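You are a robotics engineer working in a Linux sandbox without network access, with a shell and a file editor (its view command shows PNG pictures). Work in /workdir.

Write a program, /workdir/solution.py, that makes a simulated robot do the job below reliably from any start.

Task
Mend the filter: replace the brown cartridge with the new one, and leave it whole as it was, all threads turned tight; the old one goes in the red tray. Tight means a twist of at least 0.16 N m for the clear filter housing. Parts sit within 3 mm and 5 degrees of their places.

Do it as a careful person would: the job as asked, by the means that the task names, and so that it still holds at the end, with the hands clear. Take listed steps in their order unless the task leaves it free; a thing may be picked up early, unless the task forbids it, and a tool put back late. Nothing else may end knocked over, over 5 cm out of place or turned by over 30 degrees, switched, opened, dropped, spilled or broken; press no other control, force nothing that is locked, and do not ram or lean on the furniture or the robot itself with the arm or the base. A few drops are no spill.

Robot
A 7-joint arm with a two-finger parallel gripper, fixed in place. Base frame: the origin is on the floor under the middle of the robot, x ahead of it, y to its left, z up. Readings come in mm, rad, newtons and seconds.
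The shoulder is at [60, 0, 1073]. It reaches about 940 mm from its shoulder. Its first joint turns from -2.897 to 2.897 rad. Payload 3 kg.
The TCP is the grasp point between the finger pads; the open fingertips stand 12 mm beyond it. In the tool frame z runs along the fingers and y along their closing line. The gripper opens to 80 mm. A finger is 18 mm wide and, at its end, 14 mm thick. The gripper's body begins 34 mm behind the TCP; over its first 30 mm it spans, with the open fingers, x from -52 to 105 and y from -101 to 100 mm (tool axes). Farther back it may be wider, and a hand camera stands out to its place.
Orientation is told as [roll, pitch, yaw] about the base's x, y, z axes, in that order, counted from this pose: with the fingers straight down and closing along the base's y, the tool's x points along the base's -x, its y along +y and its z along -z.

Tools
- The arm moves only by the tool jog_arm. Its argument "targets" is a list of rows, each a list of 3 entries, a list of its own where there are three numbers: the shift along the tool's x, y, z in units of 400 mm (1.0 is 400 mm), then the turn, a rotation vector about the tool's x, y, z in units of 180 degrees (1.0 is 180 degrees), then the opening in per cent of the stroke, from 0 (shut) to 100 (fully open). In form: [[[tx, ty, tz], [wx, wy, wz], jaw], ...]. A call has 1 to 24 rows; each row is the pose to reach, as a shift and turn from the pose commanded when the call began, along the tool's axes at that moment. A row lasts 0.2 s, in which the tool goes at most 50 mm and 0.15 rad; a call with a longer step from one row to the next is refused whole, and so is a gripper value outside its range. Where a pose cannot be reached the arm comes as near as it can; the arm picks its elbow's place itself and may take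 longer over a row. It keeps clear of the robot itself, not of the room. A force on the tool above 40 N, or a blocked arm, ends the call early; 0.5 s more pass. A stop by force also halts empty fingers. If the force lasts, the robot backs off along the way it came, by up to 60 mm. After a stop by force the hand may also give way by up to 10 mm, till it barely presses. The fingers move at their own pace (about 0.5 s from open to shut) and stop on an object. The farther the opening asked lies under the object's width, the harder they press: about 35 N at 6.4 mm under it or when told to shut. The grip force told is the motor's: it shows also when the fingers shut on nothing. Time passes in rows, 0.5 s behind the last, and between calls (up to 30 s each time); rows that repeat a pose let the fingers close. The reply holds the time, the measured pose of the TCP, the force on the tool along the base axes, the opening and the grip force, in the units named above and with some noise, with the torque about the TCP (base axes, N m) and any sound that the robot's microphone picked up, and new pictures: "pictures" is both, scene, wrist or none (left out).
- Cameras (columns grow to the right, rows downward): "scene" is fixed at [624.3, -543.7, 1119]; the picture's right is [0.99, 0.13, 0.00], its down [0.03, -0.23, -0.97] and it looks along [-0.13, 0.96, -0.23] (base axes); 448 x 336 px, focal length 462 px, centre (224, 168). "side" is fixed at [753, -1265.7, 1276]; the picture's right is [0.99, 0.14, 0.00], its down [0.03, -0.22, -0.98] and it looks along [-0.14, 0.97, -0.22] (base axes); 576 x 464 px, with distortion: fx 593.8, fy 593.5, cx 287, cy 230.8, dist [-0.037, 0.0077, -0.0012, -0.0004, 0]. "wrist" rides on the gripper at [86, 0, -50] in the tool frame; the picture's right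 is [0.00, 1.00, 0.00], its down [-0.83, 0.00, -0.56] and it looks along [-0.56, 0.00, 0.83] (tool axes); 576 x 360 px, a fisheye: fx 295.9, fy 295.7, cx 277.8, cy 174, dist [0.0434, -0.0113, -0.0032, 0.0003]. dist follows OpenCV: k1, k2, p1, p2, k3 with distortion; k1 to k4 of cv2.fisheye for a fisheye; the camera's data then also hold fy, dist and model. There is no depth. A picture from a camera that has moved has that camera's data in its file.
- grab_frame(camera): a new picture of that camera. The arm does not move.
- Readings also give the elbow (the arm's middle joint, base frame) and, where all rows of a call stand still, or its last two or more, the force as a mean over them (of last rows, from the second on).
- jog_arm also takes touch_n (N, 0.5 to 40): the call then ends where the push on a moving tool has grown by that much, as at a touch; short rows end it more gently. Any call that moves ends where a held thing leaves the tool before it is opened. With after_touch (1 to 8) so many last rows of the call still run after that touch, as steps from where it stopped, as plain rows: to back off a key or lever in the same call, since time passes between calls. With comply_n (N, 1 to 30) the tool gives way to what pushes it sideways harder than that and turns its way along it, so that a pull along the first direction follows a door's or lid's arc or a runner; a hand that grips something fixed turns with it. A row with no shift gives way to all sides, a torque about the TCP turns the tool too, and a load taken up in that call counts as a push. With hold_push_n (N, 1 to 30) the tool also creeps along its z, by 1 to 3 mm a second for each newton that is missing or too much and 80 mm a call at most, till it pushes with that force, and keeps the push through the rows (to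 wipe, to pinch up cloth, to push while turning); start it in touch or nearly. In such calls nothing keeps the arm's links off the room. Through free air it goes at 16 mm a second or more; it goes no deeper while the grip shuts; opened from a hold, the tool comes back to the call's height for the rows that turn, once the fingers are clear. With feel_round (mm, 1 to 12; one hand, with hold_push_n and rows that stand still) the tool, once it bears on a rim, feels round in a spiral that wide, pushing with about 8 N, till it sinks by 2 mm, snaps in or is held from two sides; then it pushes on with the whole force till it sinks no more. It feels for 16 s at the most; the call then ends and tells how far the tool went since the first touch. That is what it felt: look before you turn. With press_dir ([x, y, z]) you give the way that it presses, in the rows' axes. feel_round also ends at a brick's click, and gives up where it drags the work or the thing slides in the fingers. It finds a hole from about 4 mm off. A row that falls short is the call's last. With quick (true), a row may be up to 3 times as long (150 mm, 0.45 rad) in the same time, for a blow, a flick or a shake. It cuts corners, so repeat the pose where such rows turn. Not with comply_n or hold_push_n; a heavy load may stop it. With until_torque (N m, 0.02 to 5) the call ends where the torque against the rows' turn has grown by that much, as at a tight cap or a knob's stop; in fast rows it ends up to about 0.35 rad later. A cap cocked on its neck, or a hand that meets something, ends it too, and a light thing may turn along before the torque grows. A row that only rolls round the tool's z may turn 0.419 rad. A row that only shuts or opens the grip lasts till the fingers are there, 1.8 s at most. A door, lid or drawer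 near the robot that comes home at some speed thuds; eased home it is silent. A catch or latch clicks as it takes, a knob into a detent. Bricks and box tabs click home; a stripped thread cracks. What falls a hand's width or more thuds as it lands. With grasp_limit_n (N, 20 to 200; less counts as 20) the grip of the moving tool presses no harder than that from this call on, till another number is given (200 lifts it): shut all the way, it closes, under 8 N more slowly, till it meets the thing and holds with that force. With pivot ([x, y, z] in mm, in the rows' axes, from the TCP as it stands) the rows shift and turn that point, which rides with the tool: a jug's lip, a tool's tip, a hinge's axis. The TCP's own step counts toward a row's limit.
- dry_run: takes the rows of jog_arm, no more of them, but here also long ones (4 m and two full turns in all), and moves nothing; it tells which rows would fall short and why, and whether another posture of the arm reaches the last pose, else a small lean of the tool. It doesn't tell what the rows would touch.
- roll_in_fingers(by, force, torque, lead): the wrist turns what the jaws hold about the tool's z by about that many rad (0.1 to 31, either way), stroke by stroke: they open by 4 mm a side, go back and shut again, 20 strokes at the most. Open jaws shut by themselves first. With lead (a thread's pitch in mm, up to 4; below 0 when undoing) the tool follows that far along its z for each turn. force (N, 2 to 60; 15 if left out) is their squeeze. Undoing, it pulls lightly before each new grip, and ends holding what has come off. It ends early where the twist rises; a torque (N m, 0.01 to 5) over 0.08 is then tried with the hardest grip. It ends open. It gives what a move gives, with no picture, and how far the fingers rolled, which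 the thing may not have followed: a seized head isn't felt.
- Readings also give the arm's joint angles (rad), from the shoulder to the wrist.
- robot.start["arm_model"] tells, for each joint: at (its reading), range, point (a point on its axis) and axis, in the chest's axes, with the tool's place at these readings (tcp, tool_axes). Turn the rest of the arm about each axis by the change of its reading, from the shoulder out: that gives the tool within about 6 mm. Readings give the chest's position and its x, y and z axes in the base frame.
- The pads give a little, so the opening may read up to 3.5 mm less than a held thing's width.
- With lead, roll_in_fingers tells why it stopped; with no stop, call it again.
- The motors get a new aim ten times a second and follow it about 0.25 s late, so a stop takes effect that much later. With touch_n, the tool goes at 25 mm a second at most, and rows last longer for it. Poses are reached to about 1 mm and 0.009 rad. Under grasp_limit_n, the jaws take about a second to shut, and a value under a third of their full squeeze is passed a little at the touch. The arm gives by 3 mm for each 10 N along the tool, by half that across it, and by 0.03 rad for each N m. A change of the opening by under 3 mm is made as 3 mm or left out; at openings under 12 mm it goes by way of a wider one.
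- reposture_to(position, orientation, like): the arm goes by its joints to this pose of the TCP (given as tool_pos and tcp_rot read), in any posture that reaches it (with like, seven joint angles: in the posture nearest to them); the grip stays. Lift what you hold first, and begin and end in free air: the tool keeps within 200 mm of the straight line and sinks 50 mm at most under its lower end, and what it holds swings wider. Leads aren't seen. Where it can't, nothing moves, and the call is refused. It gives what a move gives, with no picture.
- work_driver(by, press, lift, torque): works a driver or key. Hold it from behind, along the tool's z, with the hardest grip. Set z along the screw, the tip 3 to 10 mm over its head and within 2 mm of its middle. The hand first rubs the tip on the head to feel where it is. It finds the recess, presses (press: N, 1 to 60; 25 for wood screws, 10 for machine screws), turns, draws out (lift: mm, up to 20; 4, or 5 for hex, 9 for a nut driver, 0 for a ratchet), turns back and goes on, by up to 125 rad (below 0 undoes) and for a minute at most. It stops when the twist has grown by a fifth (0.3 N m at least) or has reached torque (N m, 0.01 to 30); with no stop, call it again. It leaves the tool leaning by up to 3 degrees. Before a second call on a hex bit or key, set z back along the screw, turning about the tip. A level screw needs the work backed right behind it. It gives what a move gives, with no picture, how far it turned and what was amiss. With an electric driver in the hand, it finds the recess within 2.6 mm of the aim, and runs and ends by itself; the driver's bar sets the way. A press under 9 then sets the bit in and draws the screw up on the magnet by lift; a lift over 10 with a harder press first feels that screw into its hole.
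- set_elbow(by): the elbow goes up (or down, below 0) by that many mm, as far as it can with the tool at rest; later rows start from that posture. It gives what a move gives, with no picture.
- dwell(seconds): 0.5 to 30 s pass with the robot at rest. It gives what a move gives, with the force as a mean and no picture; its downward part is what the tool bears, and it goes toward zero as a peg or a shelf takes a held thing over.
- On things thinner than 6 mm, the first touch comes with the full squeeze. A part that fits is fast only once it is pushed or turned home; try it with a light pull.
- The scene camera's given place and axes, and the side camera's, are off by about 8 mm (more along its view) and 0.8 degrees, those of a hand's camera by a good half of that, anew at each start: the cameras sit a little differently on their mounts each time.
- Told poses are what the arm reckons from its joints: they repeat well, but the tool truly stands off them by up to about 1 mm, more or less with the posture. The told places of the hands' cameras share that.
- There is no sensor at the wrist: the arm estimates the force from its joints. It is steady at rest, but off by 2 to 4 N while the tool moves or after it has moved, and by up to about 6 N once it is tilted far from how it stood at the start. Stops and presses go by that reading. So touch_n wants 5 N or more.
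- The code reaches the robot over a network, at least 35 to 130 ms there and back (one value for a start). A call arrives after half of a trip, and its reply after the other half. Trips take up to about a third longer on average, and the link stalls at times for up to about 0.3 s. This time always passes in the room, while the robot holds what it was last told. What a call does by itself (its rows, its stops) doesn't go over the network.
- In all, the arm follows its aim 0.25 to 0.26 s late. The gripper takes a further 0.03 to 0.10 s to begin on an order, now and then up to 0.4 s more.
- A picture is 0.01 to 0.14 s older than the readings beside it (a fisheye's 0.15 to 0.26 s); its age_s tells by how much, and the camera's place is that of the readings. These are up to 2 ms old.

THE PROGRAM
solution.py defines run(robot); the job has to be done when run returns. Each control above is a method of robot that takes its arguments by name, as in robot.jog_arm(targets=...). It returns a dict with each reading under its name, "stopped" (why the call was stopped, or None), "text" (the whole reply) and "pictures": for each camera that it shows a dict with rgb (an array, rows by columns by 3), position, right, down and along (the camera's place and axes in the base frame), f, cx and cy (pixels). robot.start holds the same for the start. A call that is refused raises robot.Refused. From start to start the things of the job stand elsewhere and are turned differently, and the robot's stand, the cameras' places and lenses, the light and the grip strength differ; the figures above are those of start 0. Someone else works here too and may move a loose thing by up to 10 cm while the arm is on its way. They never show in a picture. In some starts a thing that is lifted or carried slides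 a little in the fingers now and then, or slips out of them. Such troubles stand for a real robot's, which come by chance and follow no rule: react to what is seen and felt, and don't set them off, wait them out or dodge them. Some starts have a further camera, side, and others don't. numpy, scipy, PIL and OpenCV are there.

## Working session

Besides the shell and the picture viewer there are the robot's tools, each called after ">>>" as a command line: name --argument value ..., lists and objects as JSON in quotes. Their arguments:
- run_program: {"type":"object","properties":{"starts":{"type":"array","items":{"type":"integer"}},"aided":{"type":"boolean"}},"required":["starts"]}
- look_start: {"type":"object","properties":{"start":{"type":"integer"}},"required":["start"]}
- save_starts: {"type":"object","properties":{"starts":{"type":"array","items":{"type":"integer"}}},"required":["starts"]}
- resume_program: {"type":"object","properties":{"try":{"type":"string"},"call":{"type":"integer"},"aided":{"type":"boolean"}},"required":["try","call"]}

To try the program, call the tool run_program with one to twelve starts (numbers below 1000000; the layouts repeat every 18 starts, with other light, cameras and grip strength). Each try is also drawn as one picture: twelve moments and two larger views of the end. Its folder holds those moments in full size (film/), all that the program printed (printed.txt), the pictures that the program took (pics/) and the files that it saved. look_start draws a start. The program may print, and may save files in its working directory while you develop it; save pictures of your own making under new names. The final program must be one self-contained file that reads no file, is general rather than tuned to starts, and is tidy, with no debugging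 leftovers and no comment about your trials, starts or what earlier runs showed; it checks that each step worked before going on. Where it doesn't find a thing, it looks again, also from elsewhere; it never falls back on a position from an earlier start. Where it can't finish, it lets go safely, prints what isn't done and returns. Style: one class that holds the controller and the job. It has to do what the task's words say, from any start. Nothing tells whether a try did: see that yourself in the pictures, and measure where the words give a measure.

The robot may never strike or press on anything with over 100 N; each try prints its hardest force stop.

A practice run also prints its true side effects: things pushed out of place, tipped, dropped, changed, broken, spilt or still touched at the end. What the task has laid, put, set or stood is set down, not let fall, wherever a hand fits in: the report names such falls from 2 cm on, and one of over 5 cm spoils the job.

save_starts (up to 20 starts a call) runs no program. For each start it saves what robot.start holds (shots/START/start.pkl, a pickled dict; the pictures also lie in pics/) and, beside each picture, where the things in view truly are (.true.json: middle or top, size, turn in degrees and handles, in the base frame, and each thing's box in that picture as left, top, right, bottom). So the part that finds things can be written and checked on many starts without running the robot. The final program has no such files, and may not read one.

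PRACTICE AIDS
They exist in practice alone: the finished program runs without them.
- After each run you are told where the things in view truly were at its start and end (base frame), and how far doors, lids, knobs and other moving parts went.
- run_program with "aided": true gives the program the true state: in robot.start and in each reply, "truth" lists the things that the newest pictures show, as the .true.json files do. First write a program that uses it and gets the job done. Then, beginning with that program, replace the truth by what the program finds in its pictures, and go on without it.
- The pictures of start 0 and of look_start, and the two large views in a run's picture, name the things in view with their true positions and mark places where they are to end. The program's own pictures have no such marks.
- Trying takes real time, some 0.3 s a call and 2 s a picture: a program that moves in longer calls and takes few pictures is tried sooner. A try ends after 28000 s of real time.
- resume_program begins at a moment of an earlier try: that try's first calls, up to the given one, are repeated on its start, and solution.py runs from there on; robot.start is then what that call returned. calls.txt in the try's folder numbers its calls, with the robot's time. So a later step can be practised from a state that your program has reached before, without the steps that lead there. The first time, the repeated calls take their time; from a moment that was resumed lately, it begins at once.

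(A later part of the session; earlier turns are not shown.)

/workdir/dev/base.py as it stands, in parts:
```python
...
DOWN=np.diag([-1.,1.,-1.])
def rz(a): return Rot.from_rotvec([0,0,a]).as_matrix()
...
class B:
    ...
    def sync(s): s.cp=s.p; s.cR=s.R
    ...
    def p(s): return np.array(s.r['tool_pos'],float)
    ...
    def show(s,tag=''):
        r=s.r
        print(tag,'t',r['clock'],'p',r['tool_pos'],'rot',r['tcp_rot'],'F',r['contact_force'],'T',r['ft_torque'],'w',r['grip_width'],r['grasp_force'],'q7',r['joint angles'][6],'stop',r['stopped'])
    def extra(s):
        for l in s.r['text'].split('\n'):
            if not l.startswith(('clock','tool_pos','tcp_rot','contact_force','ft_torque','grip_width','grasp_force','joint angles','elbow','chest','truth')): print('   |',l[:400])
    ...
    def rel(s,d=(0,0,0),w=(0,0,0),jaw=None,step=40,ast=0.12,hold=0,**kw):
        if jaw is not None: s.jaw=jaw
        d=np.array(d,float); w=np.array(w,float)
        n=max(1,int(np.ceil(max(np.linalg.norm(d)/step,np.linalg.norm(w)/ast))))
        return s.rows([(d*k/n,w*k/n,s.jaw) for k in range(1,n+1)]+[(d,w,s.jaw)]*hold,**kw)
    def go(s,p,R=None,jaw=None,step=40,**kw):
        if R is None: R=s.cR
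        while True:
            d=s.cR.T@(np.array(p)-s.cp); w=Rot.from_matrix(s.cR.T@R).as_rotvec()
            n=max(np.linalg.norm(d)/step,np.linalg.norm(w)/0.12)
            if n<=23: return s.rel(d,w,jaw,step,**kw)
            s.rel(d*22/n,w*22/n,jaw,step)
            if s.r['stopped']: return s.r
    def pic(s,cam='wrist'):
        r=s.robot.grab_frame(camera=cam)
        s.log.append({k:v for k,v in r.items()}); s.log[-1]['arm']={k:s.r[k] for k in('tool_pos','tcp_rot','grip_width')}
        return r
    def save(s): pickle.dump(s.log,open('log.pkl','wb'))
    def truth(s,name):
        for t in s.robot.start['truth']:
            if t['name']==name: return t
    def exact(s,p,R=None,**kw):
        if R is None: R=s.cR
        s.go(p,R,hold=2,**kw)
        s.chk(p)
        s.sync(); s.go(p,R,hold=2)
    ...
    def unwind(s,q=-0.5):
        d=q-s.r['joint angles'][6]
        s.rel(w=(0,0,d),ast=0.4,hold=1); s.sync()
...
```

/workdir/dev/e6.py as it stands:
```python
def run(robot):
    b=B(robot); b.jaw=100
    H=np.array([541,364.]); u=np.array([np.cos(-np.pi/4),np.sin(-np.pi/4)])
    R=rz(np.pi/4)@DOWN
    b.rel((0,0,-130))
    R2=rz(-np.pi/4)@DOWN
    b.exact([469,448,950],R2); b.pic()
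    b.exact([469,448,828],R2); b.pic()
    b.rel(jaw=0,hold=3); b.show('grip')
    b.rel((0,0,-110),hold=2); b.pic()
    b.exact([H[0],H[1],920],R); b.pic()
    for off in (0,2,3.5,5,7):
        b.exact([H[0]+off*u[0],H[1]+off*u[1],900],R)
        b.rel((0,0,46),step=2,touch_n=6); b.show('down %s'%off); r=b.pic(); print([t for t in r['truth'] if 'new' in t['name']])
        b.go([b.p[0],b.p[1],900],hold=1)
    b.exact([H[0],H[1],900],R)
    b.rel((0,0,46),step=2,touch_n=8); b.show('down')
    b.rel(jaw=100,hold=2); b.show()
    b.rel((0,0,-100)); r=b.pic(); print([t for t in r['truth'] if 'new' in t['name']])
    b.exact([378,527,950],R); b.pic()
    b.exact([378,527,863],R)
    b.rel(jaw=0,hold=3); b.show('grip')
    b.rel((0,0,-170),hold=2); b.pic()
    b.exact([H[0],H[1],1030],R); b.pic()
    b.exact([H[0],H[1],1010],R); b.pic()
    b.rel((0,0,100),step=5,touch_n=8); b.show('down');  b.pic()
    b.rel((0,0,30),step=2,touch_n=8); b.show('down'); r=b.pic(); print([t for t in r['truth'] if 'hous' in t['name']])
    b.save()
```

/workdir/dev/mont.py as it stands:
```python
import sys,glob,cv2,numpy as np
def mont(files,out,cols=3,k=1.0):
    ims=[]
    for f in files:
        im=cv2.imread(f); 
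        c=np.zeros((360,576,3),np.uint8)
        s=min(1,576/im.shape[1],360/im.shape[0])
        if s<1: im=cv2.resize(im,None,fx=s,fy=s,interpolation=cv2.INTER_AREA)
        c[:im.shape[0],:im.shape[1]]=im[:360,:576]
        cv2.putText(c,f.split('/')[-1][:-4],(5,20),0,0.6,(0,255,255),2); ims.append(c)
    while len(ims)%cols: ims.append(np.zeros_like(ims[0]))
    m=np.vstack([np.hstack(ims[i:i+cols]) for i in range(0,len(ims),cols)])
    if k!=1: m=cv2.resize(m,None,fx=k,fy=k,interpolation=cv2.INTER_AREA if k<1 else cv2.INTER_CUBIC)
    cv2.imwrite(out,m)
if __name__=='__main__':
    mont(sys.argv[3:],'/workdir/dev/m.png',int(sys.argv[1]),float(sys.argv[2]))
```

>>> resume_program --try "009_start0" --call 60 --aided true

```text
start 0: the program ran to its end; ended at 161 s after 2 calls; force stops 0; side effects: cartridge new is still touched; picture: runs/010_start0/film.png
truly, at the start (base frame, mm): new cartridge middle [469.0, 448.0, 789.0], turned -9.0 degrees; clear filter housing middle [541.0, 364.0, 830.0], turned -45.0 degrees; brown cartridge middle [541.0, 364.0, 823.0], turned -45.0 degrees; red tray top [686.0, 226.0, 742.0], turned -45.0 degrees
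truly, at the end (base frame, mm): new cartridge middle [469.0, 447.0, 899.0], turned -9.0 degrees; clear filter housing middle [378.0, 527.0, 807.0], turned 135.0 degrees; brown cartridge middle [686.0, 227.0, 793.0], turned -45.0 degrees; red tray top [686.0, 226.0, 742.0], turned -45.0 degrees; filter foot middle [553.0, 358.0, 771.0], turned -45.0 degrees; blue filter mat middle [544.0, 368.0, 734.0], turned -45.0 degrees; tap filter leaflet middle [679.0, 659.0, 863.0], turned -46.0 degrees; red tray middle [686.0, 226.0, 753.0], turned -45.0 degrees
 t 159.2 p [469.1, 448.3, 827.9] rot [-0.005, 0.002, -0.782] F [0.6, 0.3, 1.3] T [0.01, 0.13, -0.07] w 39.6 34.9 q7 1.819 stop None
 t 160.8 p [469.3, 448.3, 937.7] rot [-0.005, 0.002, -0.782] F [2.4, 1.0, -0.6] T [-0.06, 0.18, -0.12] w 39.6 35.2 q7 1.74 stop None
   | mean force: [1.9, 0.49, -0.3]
   | joints allow a turn about the tool's z of: [0.349, -5.934]
```

```bash
cd /workdir; python3 - <<'EOF'
s=open('/workdir/dev/e6.py').read()
a=s.index("    b.rel((0,0,-130))"); c=s.index("    b.exact([H[0],H[1],920],R)")
s=s[:a]+s[c:]
s=s.replace("b.jaw=100\n","b.jaw=0\n")
s=s.replace("print([t for t in r['truth'] if 'new' in t['name']])","print([(t['centre'],t['tilt']) for t in r['truth'] if 'new' in t['name'] or 'foot' in t['name']])")
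open('/workdir/dev/e6.py','w').write(s)
EOF
cat dev/base.py dev/e6.py > solution.py
```

```text
(no output)
```

>>> resume_program --try "010_start0" --call 61 --aided true

```text
start 0: the program ran to its end; ended at 247 s after 52 calls; force stops 0; side effects: none; picture: runs/011_start0/film.png
truly, at the start (base frame, mm): new cartridge middle [469.0, 448.0, 789.0], turned -9.0 degrees; clear filter housing middle [541.0, 364.0, 830.0], turned -45.0 degrees; brown cartridge middle [541.0, 364.0, 823.0], turned -45.0 degrees; red tray top [686.0, 226.0, 742.0], turned -45.0 degrees
truly, at the end (base frame, mm): new cartridge middle [468.0, 447.0, 789.0], turned -10.0 degrees; clear filter housing middle [378.0, 527.0, 807.0], turned 134.0 degrees; brown cartridge middle [686.0, 227.0, 793.0], turned -45.0 degrees; red tray top [686.0, 226.0, 742.0], turned -45.0 degrees; filter foot middle [553.0, 358.0, 771.0], turned -45.0 degrees; blue filter mat middle [544.0, 368.0, 734.0], turned -45.0 degrees; red tray middle [686.0, 226.0, 753.0], turned -45.0 degrees; tap filter leaflet middle [679.0, 659.0, 863.0], turned -46.0 degrees
down 0 t 173.2 p [541.1, 364.4, 854.6] rot [0.0, 0.005, 0.778] F [0.0, 0.6, 1.0] T [-0.04, 0.03, 0.03] w 0.0 26.1 q7 0.147 stop None
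[([468.0, 447.0, 789.0], 0), ([553.0, 358.0, 771.0], 0)]
down 2 t 182.3 p [542.8, 362.9, 853.9] rot [-0.002, 0.003, 0.787] F [1.8, -0.4, 0.8] T [0.06, 0.11, 0.02] w 0.0 26.8 q7 0.133 stop None
[([468.0, 447.0, 789.0], 0), ([553.0, 358.0, 771.0], 0)]
down 3.5 t 191.6 p [543.7, 361.0, 854.0] rot [-0.005, -0.002, 0.787] F [-0.2, 1.3, 1.8] T [-0.02, 0.03, 0.01] w 0.0 26.2 q7 0.131 stop None
[([468.0, 447.0, 789.0], 0), ([553.0, 358.0, 771.0], 0)]
down 5 t 200.7 p [544.4, 360.7, 854.8] rot [0.0, 0.003, 0.786] F [0.3, 0.8, 0.8] T [0.02, 0.01, 0.1] w 0.0 26.4 q7 0.136 stop None
[([468.0, 447.0, 789.0], 0), ([553.0, 358.0, 771.0], 0)]
down 7 t 209.8 p [546.6, 359.5, 853.7] rot [0.002, -0.007, 0.787] F [1.1, 0.4, 1.6] T [0.03, -0.14, -0.03] w 0.0 26.4 q7 0.126 stop None
[([468.0, 447.0, 789.0], 0), ([553.0, 358.0, 771.0], 0)]
down t 218.9 p [540.5, 363.5, 854.2] rot [0.0, 0.005, 0.787] F [1.4, 1.8, 1.1] T [-0.12, 0.06, 0.05] w 0.0 25.9 q7 0.134 stop None
 t 220.5 p [540.7, 363.9, 854.5] rot [0.0, 0.005, 0.778] F [1.0, 0.0, -0.1] T [-0.01, 0.01, 0.07] w 80.1 0.1 q7 0.141 stop None
[([468.0, 447.0, 789.0], 0), ([553.0, 358.0, 771.0], 0)]
grip t 230.1 p [378.2, 527.1, 863.4] rot [0.0, -0.002, 0.787] F [1.4, 1.3, -0.2] T [-0.05, 0.04, -0.04] w 57.9 34.5 q7 0.543 stop None
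down t 242.8 p [541.3, 364.5, 909.6] rot [-0.003, -0.004, 0.787] F [0.5, -0.6, 3.1] T [0.01, 0.05, 0.12] w 0.0 24.7 q7 0.066 stop None
down t 246.5 p [541.7, 364.2, 879.6] rot [-0.003, -0.002, 0.787] F [3.4, 0.0, 0.9] T [0.27, 0.19, 0.12] w 0.0 25.6 q7 0.093 stop None
[{'name': 'clear filter housing', 'centre': [378.0, 527.0, 807.0], 'size': [59.0, 59.0, 139.0], 'yaw': 134.0, 'tilt': 0, 'foot_top_z': [738.0, 877.0]}]
```

```bash
cd /workdir; ls runs; sed -n 58,66p runs/011_start0/calls.txt | tr '\n' ';'; echo; tail -18 runs/011_start0/calls.txt | tr '\n' ';'; echo;  tail -18 runs/009_start0/calls.txt | tr '\n' ';'; python3 dev/mont.py 3 0.8 $(ls runs/011_start0/pics/*.png | tail -14 | sed -n '1p;8,12p')
```

```text
003_start6
004_start0
005_start0
006_start0
007_start0
008_start0
009_start0
010_start0
011_start0
58 157.2 s jog_arm;59 157.3 s grab_frame;60 159.2 s jog_arm;61 160.3 s jog_arm;62 164.2 s jog_arm;63 165.4 s jog_arm;64 165.5 s grab_frame;65 166.8 s jog_arm;66 168.0 s jog_arm;
96 224.2 s jog_arm;97 225.4 s jog_arm;98 225.5 s grab_frame;99 227.2 s jog_arm;100 228.4 s jog_arm;101 230.1 s jog_arm;102 231.7 s jog_arm;103 231.8 s grab_frame;104 234.1 s jog_arm;105 235.3 s jog_arm;106 235.5 s grab_frame;107 236.7 s jog_arm;108 238.0 s jog_arm;109 238.1 s grab_frame;110 242.8 s jog_arm;111 242.9 s grab_frame;112 246.5 s jog_arm;113 246.7 s grab_frame;
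97 224.6 s jog_arm;98 225.8 s jog_arm;99 225.9 s grab_frame;100 227.6 s jog_arm;101 228.8 s jog_arm;102 230.4 s jog_arm;103 232.5 s jog_arm;104 232.6 s grab_frame;105 234.8 s jog_arm;106 236.1 s jog_arm;107 236.2 s grab_frame;108 237.5 s jog_arm;109 238.8 s jog_arm;110 238.9 s grab_frame;111 243.6 s jog_arm;112 243.7 s grab_frame;113 246.3 s jog_arm;114 246.4 s grab_frame;
```

View /workdir/dev/m.png

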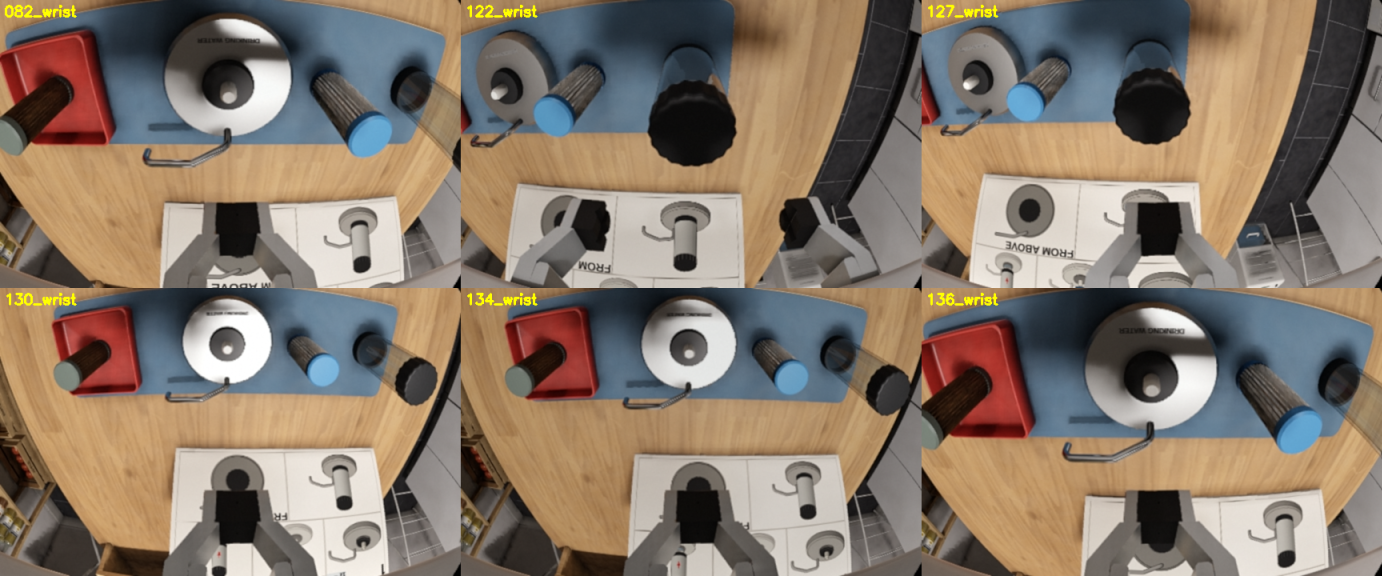

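```bash
cd /workdir; cat >> dev/base.py <<'EOF'
    def where(s,name,r=None):
        r=r or s.pic()
        for t in r['truth']:
            if name in t['name']: return t
    def lift(s,xy,z,R,up,name):
        for k in range(6):
            s.exact([xy[0],xy[1],z+60],R,jaw=100)
            xy=s.where(name)['centre']
            s.exact([xy[0],xy[1],z],R)
            s.rel(jaw=0,hold=3); s.show('grip')
            s.rel((0,0,-up),step=25,hold=1); s.show('lift')
            if s.r['grip_width']>30 and not s.r['stopped']: return
            s.extra(); s.rel(jaw=100,hold=2)
EOF
cat > dev/e8.py <<'EOF'
def run(robot):
    b=B(robot); b.jaw=100
    H=np.array([541,364.]); u=np.array([np.cos(-np.pi/4),np.sin(-np.pi/4)])
    R=rz(np.pi/4)@DOWN
    R2=rz(-np.pi/4)@DOWN
    b.rel((0,0,-60))
    b.lift([469,448],825,R2,110,'new')
    b.exact([H[0],H[1],920],R); b.pic()
    for off in (0,2,3.5,5,7):
        b.exact([H[0]+off*u[0],H[1]+off*u[1],895],R)
        b.rel((0,0,44),step=2,touch_n=6); b.show('down %s'%off); r=b.pic(); print([(t['centre'],t['tilt']) for t in r['truth'] if 'new' in t['name'] or 'foot' in t['name']])
        b.go([b.p[0],b.p[1],895],hold=1); b.show('up')
    b.exact([H[0],H[1],895],R)
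    b.rel((0,0,44),step=2,touch_n=8); b.show('down')
    b.rel(jaw=100,hold=2); b.show()
    b.rel((0,0,-100)); print(b.where('new'))
    b.lift([378,527],860,R,170,'hous')
    b.exact([H[0],H[1],1030],R); b.pic()
    b.exact([H[0],H[1],1010],R); b.pic()
    b.rel((0,0,100),step=5,touch_n=8); b.show('down');  b.pic()
    b.rel((0,0,30),step=2,touch_n=8); b.show('down'); print(b.where('hous'))
    b.save()
EOF
cat dev/base.py dev/e8.py > solution.py
```

```text
(no output)
```

>>> resume_program --try "009_start0" --call 56 --aided true

```text
start 0: the program crashed; ended at 167 s after 9 calls; force stops 0; side effects: none; picture: runs/012_start0/film.png
truly, at the start (base frame, mm): new cartridge middle [469.0, 448.0, 789.0], turned -9.0 degrees; clear filter housing middle [541.0, 364.0, 830.0], turned -45.0 degrees; brown cartridge middle [541.0, 364.0, 823.0], turned -45.0 degrees; red tray top [686.0, 226.0, 742.0], turned -45.0 degrees
truly, at the end (base frame, mm): new cartridge middle [458.0, 465.0, 758.0], turned 38.0 degrees; clear filter housing middle [378.0, 527.0, 807.0], turned 135.0 degrees; brown cartridge middle [686.0, 227.0, 793.0], turned -45.0 degrees; red tray top [686.0, 226.0, 742.0], turned -45.0 degrees; filter foot middle [553.0, 358.0, 771.0], turned -45.0 degrees; blue filter mat middle [544.0, 368.0, 734.0], turned -45.0 degrees; red tray middle [686.0, 226.0, 753.0], turned -45.0 degrees; tap filter leaflet middle [679.0, 659.0, 863.0], turned -46.0 degrees
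grip t 162.9 p [469.3, 448.4, 827.3] rot [0.0, 0.005, -0.787] F [3.2, 2.0, 6.0] T [0.54, 0.79, -0.16] w 39.3 34.6 q7 1.819 stop None
lift t 164.7 p [467.9, 448.7, 934.2] rot [-0.002, -0.017, -0.784] F [1.2, -1.2, 0.2] T [0.18, 0.13, -0.14] w 39.3 34.6 q7 1.759 stop None
FAIL t 166.9 p [507.0, 403.3, 926.3] rot [-0.007, -0.003, 0.07] F [3.4, 1.7, -0.4] T [-0.1, 0.3, 0.03] w 0.0 26.6 q7 0.848 stop stopped in row 8: the held thing left the tool; the commanded pose is now the measured one
   | joints allow a turn about the tool's z of: [1.396, -4.887]
   | stopped in row 8: the held thing left the tool; the commanded pose is now the measured one
Traceback (most recent call last):
  File "solution.py", line 81, in run
    b.exact([H[0],H[1],920],R); b.pic()
    ~~~~~~~^^^^^^^^^^^^^^^^^^^
  File "solution.py", line 51, in exact
    s.chk(p)
    ~~~~~^^^
  File "solution.py", line 60, in chk
    s.show('FAIL'); s.extra(); s.save(); raise RuntimeError('short')
                                         ^^^^^^^^^^^^^^^^^^^^^^^^^^^
RuntimeError: short
```

```bash
cd /workdir; d=$(ls -d runs/* | tail -1); echo $d; cut -c1-330 $d/printed.txt | head -24; tail -8 $d/calls.txt
```

```text
runs/012_start0
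grip t 162.9 p [469.3, 448.4, 827.3] rot [0.0, 0.005, -0.787] F [3.2, 2.0, 6.0] T [0.54, 0.79, -0.16] w 39.3 34.6 q7 1.819 stop None
lift t 164.7 p [467.9, 448.7, 934.2] rot [-0.002, -0.017, -0.784] F [1.2, -1.2, 0.2] T [0.18, 0.13, -0.14] w 39.3 34.6 q7 1.759 stop None
FAIL t 166.9 p [507.0, 403.3, 926.3] rot [-0.007, -0.003, 0.07] F [3.4, 1.7, -0.4] T [-0.1, 0.3, 0.03] w 0.0 26.6 q7 0.848 stop stopped in row 8: the held thing left the tool; the commanded pose is now the measured one
   | joints allow a turn about the tool's z of: [1.396, -4.887]
   | stopped in row 8: the held thing left the tool; the commanded pose is now the measured one
Traceback (most recent call last):
  File "solution.py", line 81, in run
    b.exact([H[0],H[1],920],R); b.pic()
    ~~~~~~~^^^^^^^^^^^^^^^^^^^
  File "solution.py", line 51, in exact
    s.chk(p)
    ~~~~~^^^
  File "solution.py", line 60, in chk
    s.show('FAIL'); s.extra(); s.save(); raise RuntimeError('short')
                                         ^^^^^^^^^^^^^^^^^^^^^^^^^^^
RuntimeError: short
58 157.0 s jog_arm
59 158.2 s jog_arm
60 158.4 s grab_frame
61 159.8 s jog_arm
62 161.0 s jog_arm
63 162.9 s jog_arm
64 164.7 s jog_arm
65 166.9 s jog_arm
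```

```bash
cd /workdir; cat > dev/e9.py <<'EOF'
def run(robot):
    b=B(robot); b.jaw=100
    H=np.array(b.truth('clear filter housing')['centre'][:2],float); u=np.array([np.cos(-np.pi/4),np.sin(-np.pi/4)])
    R=rz(np.pi/4)@DOWN
    T=lambda r=None:print([(t['name'][:5],t['centre'],t['yaw'],t['tilt']) for t in (r or b.pic())['truth'] if 'centre' in t and ('hous' in t['name'] or 'foot' in t['name'] or 'brown' in t['name'])])
    b.exact([H[0],H[1],1000],R)
    b.exact([H[0],H[1],885],R)
    for k in range(3):
        b.r=robot.roll_in_fingers(by=-25,force=35,lead=-3); b.sync(); b.show('undo'); b.extra()
        if b.r['stopped']: break
    b.jaw=0
    b.rel((0,0,-135),step=15,hold=1); b.show(); b.unwind()
    b.exact([H[0],H[1],1030],R); P=H-u*220
    b.exact([P[0],P[1],1030],R); b.go([P[0],P[1],875],R,hold=1); b.rel((0,0,20),step=1.5,touch_n=6); b.show('down')
    b.rel(jaw=100,hold=2); b.rel((0,0,-90))
    b.exact([H[0],H[1],960],R)
    b.lift(H,858,R,40,'brown')
    for off in (0,2,3.5,5,7):
        b.exact([H[0]+off*u[0],H[1]+off*u[1],895],R)
        b.rel((0,0,44),step=2,touch_n=6); b.show('down %s'%off); T()
        b.go([b.p[0],b.p[1],895],hold=1)
    b.exact([H[0],H[1],895],R)
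    b.rel((0,0,44),step=2,touch_n=8); b.show('down')
    b.rel(jaw=100,hold=2); b.rel((0,0,-100)); b.exact([P[0],P[1],960],R)
    b.lift(P,862,R,165,'hous')
    b.exact([H[0],H[1],1025],R); b.pic()
    b.rel((0,0,110),step=5,touch_n=8); b.show('down')
    b.rel((0,0,30),step=2,touch_n=8); b.show('down'); T()
    for k in range(3):
        b.r=robot.roll_in_fingers(by=25,force=25,lead=3,torque=0.25); b.sync(); b.show('do'); b.extra(); T()
        if b.r['stopped']: break
    b.save()
EOF
cat dev/base.py dev/e9.py > solution.py
```

```text
(no output)
```

>>> run_program --starts '[13]' --aided true

```text
start 13: the program ran to its end; ended at 222 s after 72 calls; force stops 0; side effects: tap filter housing on the floor; picture: runs/013_start13/film.png
truly, at the start (base frame, mm): new cartridge middle [359.0, 557.0, 750.0], turned 128.0 degrees; clear filter housing middle [647.0, 470.0, 830.0], turned -45.0 degrees; brown cartridge middle [647.0, 470.0, 823.0], turned -45.0 degrees; red tray top [792.0, 332.0, 742.0], turned -45.0 degrees
truly, at the end (base frame, mm): new cartridge middle [305.0, 629.0, 750.0], turned 126.0 degrees; clear filter housing middle [-521.0, 282.0, 29.0], turned 171.0 degrees; brown cartridge middle [692.0, 657.0, 750.0], turned -159.0 degrees; red tray top [792.0, 332.0, 742.0], turned -45.0 degrees; filter foot middle [659.0, 466.0, 771.0], turned -4.0 degrees; blue filter mat middle [650.0, 474.0, 734.0], turned -45.0 degrees; red tray middle [792.0, 332.0, 753.0], turned -45.0 degrees; tap filter leaflet middle [831.0, 698.0, 863.0], turned -47.0 degrees; level float middle [686.0, 608.0, 500.0], turned -45.0 degrees; blue filler stopper middle [785.0, 509.0, 470.0], turned 135.0 degrees
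the tool got
[('clear', [487.0, 620.0, 807.0], -11.0, 0), ('brown', [649.0, 468.0, 843.0], -6.0, 0), ('filte', [659.0, 466.0, 771.0], -4.0, 0)]
down 5 t 160.1 p [651.0, 467.1, 876.9] rot [-0.007, 0.004, 0.791] F [-0.5, 1.5, 0.5] T [-0.11, 0.05, -0.13] w 38.9 33.5 q7 -0.058 stop stopped in row 13: the force on the tool changed by as much as was asked; the commanded pose now lies on the row's line, as far along as the tool got
[('clear', [487.0, 620.0, 807.0], -11.0, 0), ('brown', [651.0, 467.0, 843.0], -6.0, 1), ('filte', [659.0, 466.0, 771.0], -4.0, 0)]
down 7 t 166.5 p [652.1, 465.2, 876.9] rot [0.002, 0.0, 0.782] F [-1.7, 0.4, 0.2] T [-0.18, -0.12, -0.1] w 38.9 33.5 q7 -0.056 stop stopped in row 12: the force on the tool changed by as much as was asked; the commanded pose now lies on the row's line, as far along as the tool got
[('clear', [487.0, 620.0, 807.0], -11.0, 0), ('brown', [651.0, 466.0, 843.0], -6.0, 0), ('filte', [659.0, 466.0, 771.0], -4.0, 0)]
down t 173.1 p [647.9, 470.4, 877.0] rot [0.002, 0.0, 0.789] F [1.4, 2.3, 0.5] T [-0.18, 0.21, -0.03] w 38.9 32.9 q7 -0.054 stop stopped in row 13: the force on the tool changed by as much as was asked; the commanded pose now lies on the row's line, as far along as the tool got
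grip t 185.8 p [486.6, 619.8, 862.1] rot [0.0, 0.0, 0.784] F [0.9, -0.8, 0.5] T [0.09, 0.18, -0.07] w 57.0 33.1 q7 0.267 stop None
lift t 187.9 p [486.3, 620.5, 1027.2] rot [0.0, 0.0, 0.784] F [1.0, -0.1, -2.5] T [0.03, 0.08, -0.08] w 57.0 32.8 q7 0.248 stop None
down t 196.5 p [646.9, 470.6, 914.3] rot [0.0, 0.0, 0.791] F [-0.9, 1.2, -2.6] T [-0.03, -0.08, 0.03] w 57.0 32.9 q7 -0.054 stop None
down t 199.8 p [646.9, 470.6, 896.0] rot [0.0, 0.0, 0.791] F [-0.5, -1.0, -1.5] T [0.1, 0.08, 0.07] w 57.0 32.7 q7 -0.052 stop stopped in row 14: the force on the tool changed by as much as was asked; the commanded pose now lies on the row's line, as far along as the tool got
[('clear', [647.0, 472.0, 841.0], -11.0, 0), ('brown', [692.0, 657.0, 750.0], -159.0, 90), ('filte', [659.0, 466.0, 771.0], -4.0, 0)]
do t 222.0 p [646.5, 470.0, 892.8] rot [-0.005, -0.002, 2.006] F [0.3, -0.7, -0.2] T [0.11, 0.06, -0.04] w 0.0 26.1 q7 -1.178 stop the grip shut on nothing
   | mean force: [0.24, -0.74, -0.16]
   | heard: thud, thud, thud
   | fingers rolled: 1.92
   | strokes: 2
   | stopped: the grip shut on nothing
[('clear', [-521.0, 282.0, 29.0], 171.0, 90), ('brown', [692.0, 657.0, 750.0], -159.0, 90), ('filte', [659.0, 466.0, 771.0], -4.0, 0)]
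```

```bash
cd /workdir; d=$(ls -d runs/* | tail -1); echo $d; cut -c1-250 $d/printed.txt | grep -v "mean force\|joints allow" | head -24; tail -8 $d/calls.txt
```

```text
runs/013_start13
undo t 70.0 p [647.4, 469.4, 892.8] rot [-0.009, 0.012, -2.002] F [0.0, -0.7, -1.2] T [0.17, -0.01, 0.0] w 72.9 0.0 q7 -3.349 stop None
   | fingers rolled: -16.057
   | strokes: 6
undo t 106.9 p [651.1, 468.4, 895.3] rot [0.005, -0.014, 1.213] F [0.7, 1.8, -1.3] T [-0.15, 0.09, -0.04] w 72.9 0.0 q7 -0.473 stop it turns too hard, or the strokes slip, at about 0.83 N m
   | fingers rolled: -3.892
   | strokes: 4
   | stopped: it turns too hard, or the strokes slip, at about 0.83 N m
 t 109.5 p [650.6, 465.8, 1030.5] rot [0.004, -0.016, 1.213] F [-1.0, 1.0, -2.2] T [-0.04, -0.12, -0.07] w 57.0 32.6 q7 -0.489 stop None
down t 121.2 p [492.2, 625.3, 865.5] rot [-0.001, 0.0, 0.778] F [-0.9, -0.5, -0.2] T [0.01, 0.0, -0.01] w 57.0 32.4 q7 0.26 stop stopped in row 11: the force on the tool changed by as much as was asked; the commanded pose now lies on the row's line, 
grip t 134.0 p [645.9, 462.6, 857.3] rot [-0.002, 0.002, 0.783] F [-0.5, -0.7, 1.2] T [0.01, -0.02, -0.05] w 38.9 33.2 q7 -0.052 stop None
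lift t 135.2 p [646.0, 462.8, 897.7] rot [-0.002, 0.002, 0.783] F [-1.5, 0.2, -2.2] T [0.04, -0.12, -0.02] w 38.9 32.8 q7 -0.056 stop None
down 0 t 140.6 p [647.2, 470.7, 876.9] rot [-0.002, 0.002, 0.783] F [1.3, 0.0, 1.6] T [0.05, 0.13, -0.05] w 38.9 32.7 q7 -0.047 stop stopped in row 12: the force on the tool changed by as much as was asked; the commanded pose now lies on the row's li
[('clear', [487.0, 620.0, 807.0], -11.0, 0), ('brown', [647.0, 471.0, 843.0], -6.0, 0), ('filte', [659.0, 466.0, 771.0], -4.0, 0)]
down 2 t 147.2 p [648.6, 468.5, 877.2] rot [0.002, 0.0, 0.789] F [-1.4, 0.4, -1.1] T [-0.07, 0.11, -0.11] w 38.9 33.2 q7 -0.058 stop stopped in row 13: the force on the tool changed by as much as was asked; the commanded pose now lies on the row's li
[('clear', [487.0, 620.0, 807.0], -11.0, 0), ('brown', [648.0, 469.0, 843.0], -6.0, 0), ('filte', [659.0, 466.0, 771.0], -4.0, 0)]
down 3.5 t 153.6 p [649.5, 467.4, 877.1] rot [0.001, 0.0, 0.782] F [-1.1, 0.1, 0.3] T [-0.09, 0.03, -0.03] w 38.9 33.0 q7 -0.052 stop stopped in row 12: the force on the tool changed by as much as was asked; the commanded pose now lies on the row's l
[('clear', [487.0, 620.0, 807.0], -11.0, 0), ('brown', [649.0, 468.0, 843.0], -6.0, 0), ('filte', [659.0, 466.0, 771.0], -4.0, 0)]
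down 5 t 160.1 p [651.0, 467.1, 876.9] rot [-0.007, 0.004, 0.791] F [-0.5, 1.5, 0.5] T [-0.11, 0.05, -0.13] w 38.9 33.5 q7 -0.058 stop stopped in row 13: the force on the tool changed by as much as was asked; the commanded pose now lies on the row's 
[('clear', [487.0, 620.0, 807.0], -11.0, 0), ('brown', [651.0, 467.0, 843.0], -6.0, 1), ('filte', [659.0, 466.0, 771.0], -4.0, 0)]
down 7 t 166.5 p [652.1, 465.2, 876.9] rot [0.002, 0.0, 0.782] F [-1.7, 0.4, 0.2] T [-0.18, -0.12, -0.1] w 38.9 33.5 q7 -0.056 stop stopped in row 12: the force on the tool changed by as much as was asked; the commanded pose now lies on the row's lin
[('clear', [487.0, 620.0, 807.0], -11.0, 0), ('brown', [651.0, 466.0, 843.0], -6.0, 0), ('filte', [659.0, 466.0, 771.0], -4.0, 0)]
down t 173.1 p [647.9, 470.4, 877.0] rot [0.002, 0.0, 0.789] F [1.4, 2.3, 0.5] T [-0.18, 0.21, -0.03] w 38.9 32.9 q7 -0.054 stop stopped in row 13: the force on the tool changed by as much as was asked; the commanded pose now lies on the row's line, 
grip t 185.8 p [486.6, 619.8, 862.1] rot [0.0, 0.0, 0.784] F [0.9, -0.8, 0.5] T [0.09, 0.18, -0.07] w 57.0 33.1 q7 0.267 stop None
lift t 187.9 p [486.3, 620.5, 1027.2] rot [0.0, 0.0, 0.784] F [1.0, -0.1, -2.5] T [0.03, 0.08, -0.08] w 57.0 32.8 q7 0.248 stop None
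65 190.3 s jog_arm
66 191.5 s jog_arm
67 191.5 s grab_frame
68 196.5 s jog_arm
69 199.8 s jog_arm
70 199.9 s grab_frame
71 222.0 s roll_in_fingers
72 222.1 s grab_frame
```

View /workdir/runs/013_start13/film.png

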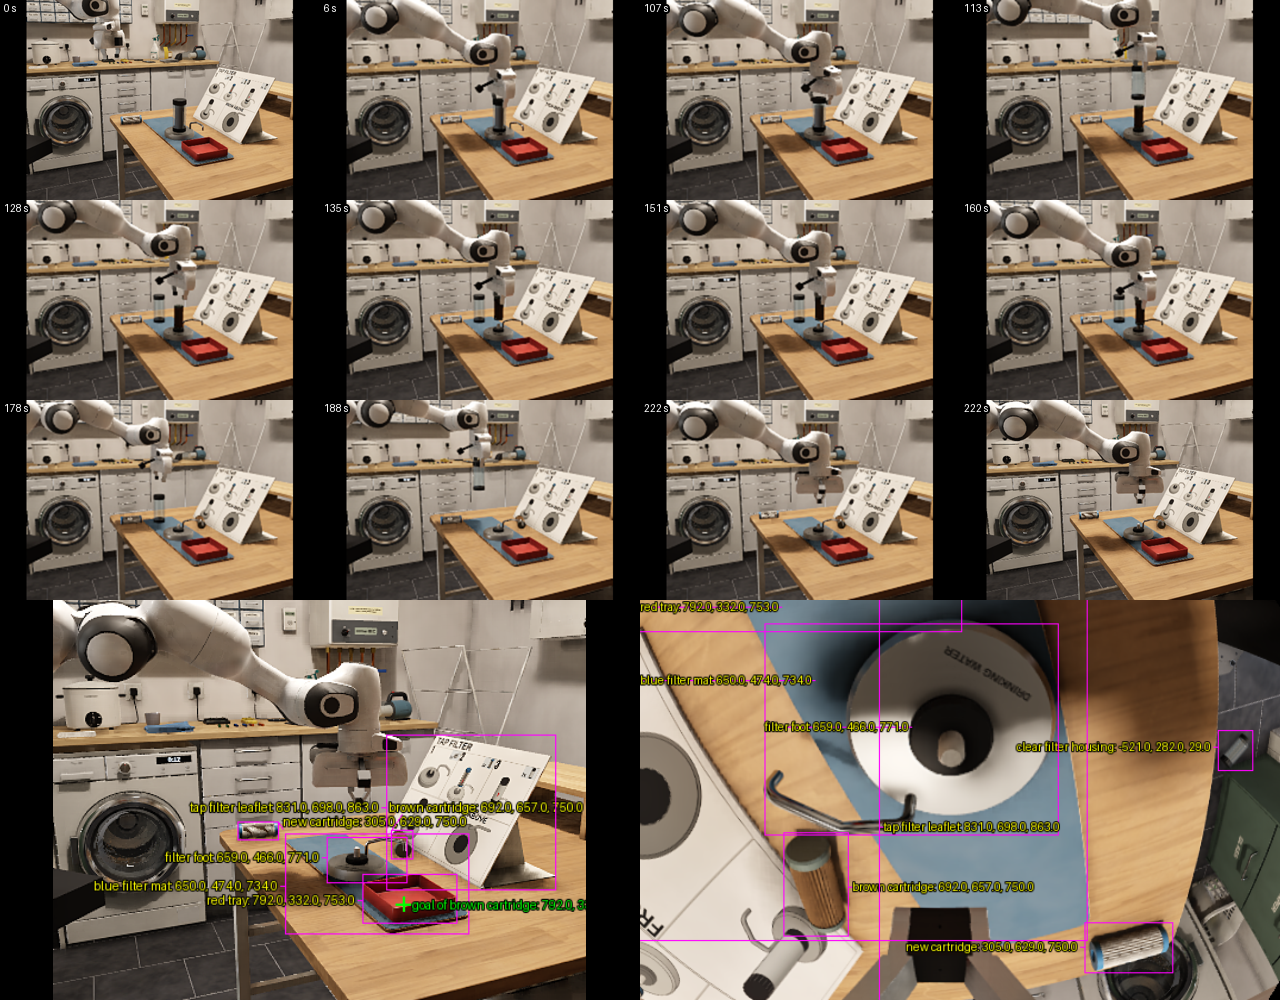

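```bash
cd /workdir; head -8 runs/013_start13/calls.txt; cat > dev/e10.py <<'EOF'
def run(robot):
    b=B(robot); b.jaw=b.r['grip_width']/0.8
    T=lambda r=None:print('    ',[(t['name'][:5],t['centre'],t['yaw'],t['tilt']) for t in (r or b.pic())['truth'] if 'centre' in t and ('hous' in t['name'] or 'foot' in t['name'] or 'brown' in t['name'])])
    b.show(); T()
    b.rel(jaw=100,hold=2); b.unwind(1.5); b.sync()
    yaw=b.r['tcp_rot'][2]
    b.exact([647,470,893],rz(yaw)@DOWN); b.show()
    b.rel(jaw=0,hold=3); b.show('grip')
    for k in range(11):
        b.rel((0,0,-0.4*3/6.283),(0,0,-0.4),hold=1); b.show('turn'); 
        if k%2: T()
    b.rel((0,0,-5),step=1,hold=1); b.show('pull'); T()
    b.save()
EOF
cat dev/base.py dev/e10.py > solution.py
```

```text
1 2.8 s jog_arm
2 4.0 s jog_arm
3 5.5 s jog_arm
4 6.7 s jog_arm
5 70.0 s roll_in_fingers
6 106.9 s roll_in_fingers
7 109.5 s jog_arm
8 110.5 s jog_arm
```

>>> resume_program --try "013_start13" --call 5 --aided true

```text
start 13: the program ran to its end; ended at 98 s after 24 calls; force stops 0; side effects: tap filter housing is still touched; picture: runs/014_start13/film.png
truly, at the start (base frame, mm): new cartridge middle [359.0, 557.0, 750.0], turned 128.0 degrees; clear filter housing middle [647.0, 470.0, 830.0], turned -45.0 degrees; brown cartridge middle [647.0, 470.0, 823.0], turned -45.0 degrees; red tray top [792.0, 332.0, 742.0], turned -45.0 degrees
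truly, at the end (base frame, mm): new cartridge middle [359.0, 557.0, 750.0], turned 128.0 degrees; clear filter housing middle [647.0, 470.0, 844.0], turned 47.0 degrees; brown cartridge middle [647.0, 470.0, 823.0], turned -45.0 degrees; red tray top [792.0, 332.0, 742.0], turned -45.0 degrees; filter foot middle [659.0, 464.0, 771.0], turned -45.0 degrees; blue filter mat middle [650.0, 474.0, 734.0], turned -45.0 degrees; red tray middle [792.0, 332.0, 753.0], turned -45.0 degrees; tap filter leaflet middle [831.0, 698.0, 863.0], turned -46.0 degrees; level float middle [686.0, 608.0, 500.0], turned -45.0 degrees
, 0.05, 0.01] w 57.2 33.1 q7 1.196 stop None
turn t 80.3 p [647.3, 469.8, 893.1] rot [-0.002, -0.005, -0.175] F [-0.8, -2.1, -0.5] T [0.28, -0.14, -0.03] w 57.2 32.7 q7 0.827 stop None
turn t 81.9 p [647.2, 469.7, 893.3] rot [-0.002, -0.003, 0.229] F [0.9, 0.7, -0.6] T [0.02, 0.08, 0.01] w 57.2 33.5 q7 0.452 stop None
     [('clear', [647.0, 470.0, 838.0], -159.0, 0), ('brown', [647.0, 470.0, 823.0], -45.0, 0), ('filte', [659.0, 464.0, 771.0], -45.0, 0)]
turn t 83.6 p [647.2, 469.4, 893.7] rot [-0.002, -0.003, 0.627] F [-0.8, 0.1, -1.2] T [0.07, -0.05, 0.0] w 57.2 32.3 q7 0.082 stop None
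turn t 85.1 p [647.3, 469.4, 893.9] rot [-0.002, -0.003, 1.026] F [-2.0, -0.4, -0.9] T [-0.03, -0.11, -0.05] w 57.2 33.1 q7 -0.29 stop None
     [('clear', [647.0, 470.0, 838.0], -113.0, 0), ('brown', [647.0, 470.0, 823.0], -45.0, 0), ('filte', [659.0, 464.0, 771.0], -45.0, 0)]
turn t 86.8 p [647.3, 469.4, 894.1] rot [-0.002, -0.002, 1.429] F [-3.8, -0.3, 0.5] T [0.24, -0.3, -0.04] w 57.2 32.9 q7 -0.665 stop None
turn t 88.4 p [647.2, 469.6, 894.2] rot [-0.002, 0.0, 1.827] F [3.5, 0.6, -1.8] T [-0.05, -0.01, -0.07] w 57.2 33.2 q7 -1.035 stop None
     [('clear', [647.0, 470.0, 838.0], -67.0, 0), ('brown', [647.0, 470.0, 823.0], -45.0, 0), ('filte', [659.0, 464.0, 771.0], -45.0, 0)]
turn t 90.1 p [646.9, 469.8, 894.4] rot [-0.002, 0.0, 2.232] F [1.4, 0.4, -0.3] T [0.0, 0.19, -0.02] w 57.2 33.3 q7 -1.412 stop None
turn t 91.6 p [647.0, 469.8, 894.4] rot [0.0, 0.002, 2.627] F [0.0, 1.0, -0.7] T [0.0, -0.07, -0.14] w 57.2 33.5 q7 -1.782 stop None
     [('clear', [646.0, 470.0, 839.0], -21.0, 0), ('brown', [647.0, 470.0, 823.0], -45.0, 0), ('filte', [659.0, 464.0, 771.0], -45.0, 0)]
turn t 93.3 p [646.7, 470.3, 894.3] rot [0.0, 0.003, 3.028] F [0.2, 1.3, 0.6] T [-0.12, 0.07, -0.03] w 57.2 33.0 q7 -2.155 stop None
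turn t 94.9 p [646.7, 469.7, 894.8] rot [0.0, 0.0, -2.856] F [-0.5, -0.4, -1.1] T [0.17, -0.06, -0.12] w 57.2 33.0 q7 -2.532 stop None
     [('clear', [646.0, 470.0, 839.0], 24.0, 0), ('brown', [647.0, 470.0, 823.0], -45.0, 0), ('filte', [659.0, 464.0, 771.0], -45.0, 0)]
turn t 96.5 p [646.7, 469.9, 894.9] rot [0.0, 0.002, -2.456] F [0.3, -2.1, -1.7] T [0.22, 0.1, -0.07] w 57.2 32.8 q7 -2.908 stop None
pull t 98.3 p [647.0, 469.8, 900.0] rot [0.0, 0.002, -2.456] F [0.3, -1.0, -1.9] T [0.2, 0.04, -0.03] w 57.2 32.7 q7 -2.909 stop None
     [('clear', [647.0, 470.0, 844.0], 47.0, 0), ('brown', [647.0, 470.0, 823.0], -45.0, 0), ('filte', [659.0, 464.0, 771.0], -45.0, 0)]
```

```bash
cd /workdir; tail -2 runs/014_start13/calls.txt; cat > dev/e11.py <<'EOF'
def run(robot):
    b=B(robot); b.jaw=0
    T=lambda r=None:print('    ',[(t['name'][:5],t['centre'],t['yaw'],t['tilt']) for t in (r or b.pic())['truth'] if 'centre' in t and ('hous' in t['name'] or 'foot' in t['name'])])
    def tq(n=4):
        v=[]
        for i in range(n): b.r=robot.dwell(seconds=0.5); v.append(b.r['ft_torque'][2])
        print('    Tz',v,b.r['mean force'],b.r['tcp_rot'],b.r['tool_pos'])
    tq(8)
    b.rel((0,0,10),step=1,touch_n=6); b.show('down'); T()
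    L=3/6.283
    for s in range(3):
        a=4.9
        b.rel((0,0,a*L),(0,0,a),step=50,ast=0.3,hold=1); b.show('turn'); T(); tq(2)
        b.rel(jaw=90,hold=1); b.rel(w=(0,0,-a),ast=0.4,hold=1); b.show('back'); b.rel(jaw=0,hold=2); b.show('grip')
    for k in range(14):
        a=0.35 if k<10 else 0.15
        b.rel((0,0,a*L),(0,0,a),ast=0.1,hold=1); b.show('turn'); T(); tq(3)
    b.save()
EOF
cat dev/base.py dev/e11.py > solution.py
```

```text
28 98.3 s jog_arm
29 98.4 s grab_frame
```

>>> resume_program --try "014_start13" --call 28 --aided true

```text
start 13: the program ran to its end; ended at 213 s after 101 calls; force stops 0; side effects: tap filter housing is still touched; picture: runs/015_start13/film.png
truly, at the start (base frame, mm): new cartridge middle [359.0, 557.0, 750.0], turned 128.0 degrees; clear filter housing middle [647.0, 470.0, 830.0], turned -45.0 degrees; brown cartridge middle [647.0, 470.0, 823.0], turned -45.0 degrees; red tray top [792.0, 332.0, 742.0], turned -45.0 degrees
truly, at the end (base frame, mm): new cartridge middle [359.0, 557.0, 750.0], turned 128.0 degrees; clear filter housing middle [646.0, 470.0, 830.0], turned 50.0 degrees; brown cartridge middle [646.0, 470.0, 823.0], turned -45.0 degrees; red tray top [792.0, 332.0, 742.0], turned -45.0 degrees; filter foot middle [658.0, 465.0, 771.0], turned -45.0 degrees; blue filter mat middle [650.0, 474.0, 734.0], turned -45.0 degrees; red tray middle [792.0, 332.0, 753.0], turned -45.0 degrees; tap filter leaflet middle [831.0, 698.0, 863.0], turned -46.0 degrees; level float middle [686.0, 608.0, 500.0], turned -45.0 degrees; blue filler stopper middle [785.0, 509.0, 470.0], turned 135.0 degrees
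002, 1.381] F [-0.9, -0.1, -0.1] T [0.04, -0.07, -0.21] w 57.8 33.2 q7 -0.613 stop None
     [('clear', [646.0, 470.0, 830.0], 145.0, 0), ('filte', [659.0, 464.0, 771.0], -45.0, 0)]
    Tz [-0.2, -0.2, -0.19] [-1.0, -0.43, 0.02] [0.003, 0.002, 1.382] [647.0, 470.3, 886.4]
turn t 182.1 p [647.2, 470.3, 886.2] rot [0.004, 0.003, 1.033] F [0.2, 1.3, 1.2] T [0.06, 0.23, -0.13] w 57.8 33.0 q7 -0.288 stop None
     [('clear', [646.0, 470.0, 830.0], 125.0, 0), ('filte', [659.0, 464.0, 771.0], -45.0, 0)]
    Tz [-0.13, -0.13, -0.12] [0.17, 1.49, 1.55] [0.004, 0.003, 1.033] [647.1, 470.3, 886.2]
turn t 187.0 p [647.1, 470.1, 886.0] rot [0.002, 0.004, 0.679] F [2.3, 0.1, 1.8] T [0.25, 0.06, -0.01] w 57.8 33.0 q7 0.042 stop None
     [('clear', [646.0, 470.0, 830.0], 104.0, 0), ('filte', [658.0, 464.0, 771.0], -45.0, 0)]
    Tz [-0.01, -0.01, 0.0] [1.95, -0.22, 1.95] [0.002, 0.004, 0.679] [647.0, 470.1, 886.0]
turn t 191.8 p [647.2, 470.0, 885.9] rot [0.002, 0.003, 0.331] F [-0.8, -2.2, 0.5] T [0.28, 0.03, -0.03] w 57.8 32.9 q7 0.365 stop None
     [('clear', [646.0, 470.0, 830.0], 84.0, 0), ('filte', [658.0, 464.0, 771.0], -45.0, 0)]
    Tz [-0.04, -0.04, -0.04] [-0.81, -2.16, 0.43] [0.002, 0.003, 0.331] [647.2, 470.0, 885.9]
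turn t 196.3 p [647.1, 470.0, 885.8] rot [0.0, 0.003, 0.18] F [0.0, -0.8, 2.1] T [0.22, 0.16, -0.03] w 57.8 32.8 q7 0.506 stop None
     [('clear', [646.0, 470.0, 830.0], 76.0, 0), ('filte', [658.0, 464.0, 771.0], -45.0, 0)]
    Tz [-0.03, -0.04, -0.02] [0.13, -0.7, 2.3] [0.0, 0.001, 0.18] [647.1, 470.0, 885.8]
turn t 200.8 p [647.1, 469.9, 885.7] rot [0.0, 0.002, 0.028] F [-0.8, -1.6, 1.7] T [0.01, -0.05, 0.01] w 57.8 33.0 q7 0.648 stop None
     [('clear', [646.0, 470.0, 830.0], 67.0, 0), ('filte', [658.0, 464.0, 771.0], -45.0, 0)]
    Tz [0.0, -0.01, -0.01] [-0.86, -1.51, 1.63] [0.0, 0.002, 0.028] [647.1, 469.9, 885.7]
turn t 205.2 p [647.1, 469.9, 885.6] rot [0.0, 0.0, -0.117] F [-0.4, -1.1, 1.6] T [0.18, 0.11, 0.14] w 57.8 33.4 q7 0.782 stop None
     [('clear', [646.0, 470.0, 830.0], 59.0, 0), ('filte', [658.0, 465.0, 771.0], -45.0, 0)]
    Tz [0.12, 0.11, 0.11] [-0.41, -1.2, 1.53] [0.0, -0.002, -0.117] [647.1, 469.9, 885.6]
turn t 209.7 p [647.1, 469.8, 885.6] rot [0.0, -0.001, -0.263] F [-1.0, -0.9, 2.0] T [0.13, -0.04, 0.28] w 57.8 33.0 q7 0.92 stop None
     [('clear', [646.0, 470.0, 830.0], 50.0, 0), ('filte', [658.0, 465.0, 771.0], -45.0, 0)]
    Tz [0.27, 0.25, 0.24] [-1.02, -0.93, 1.91] [0.0, -0.001, -0.265] [647.1, 469.8, 885.6]
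```

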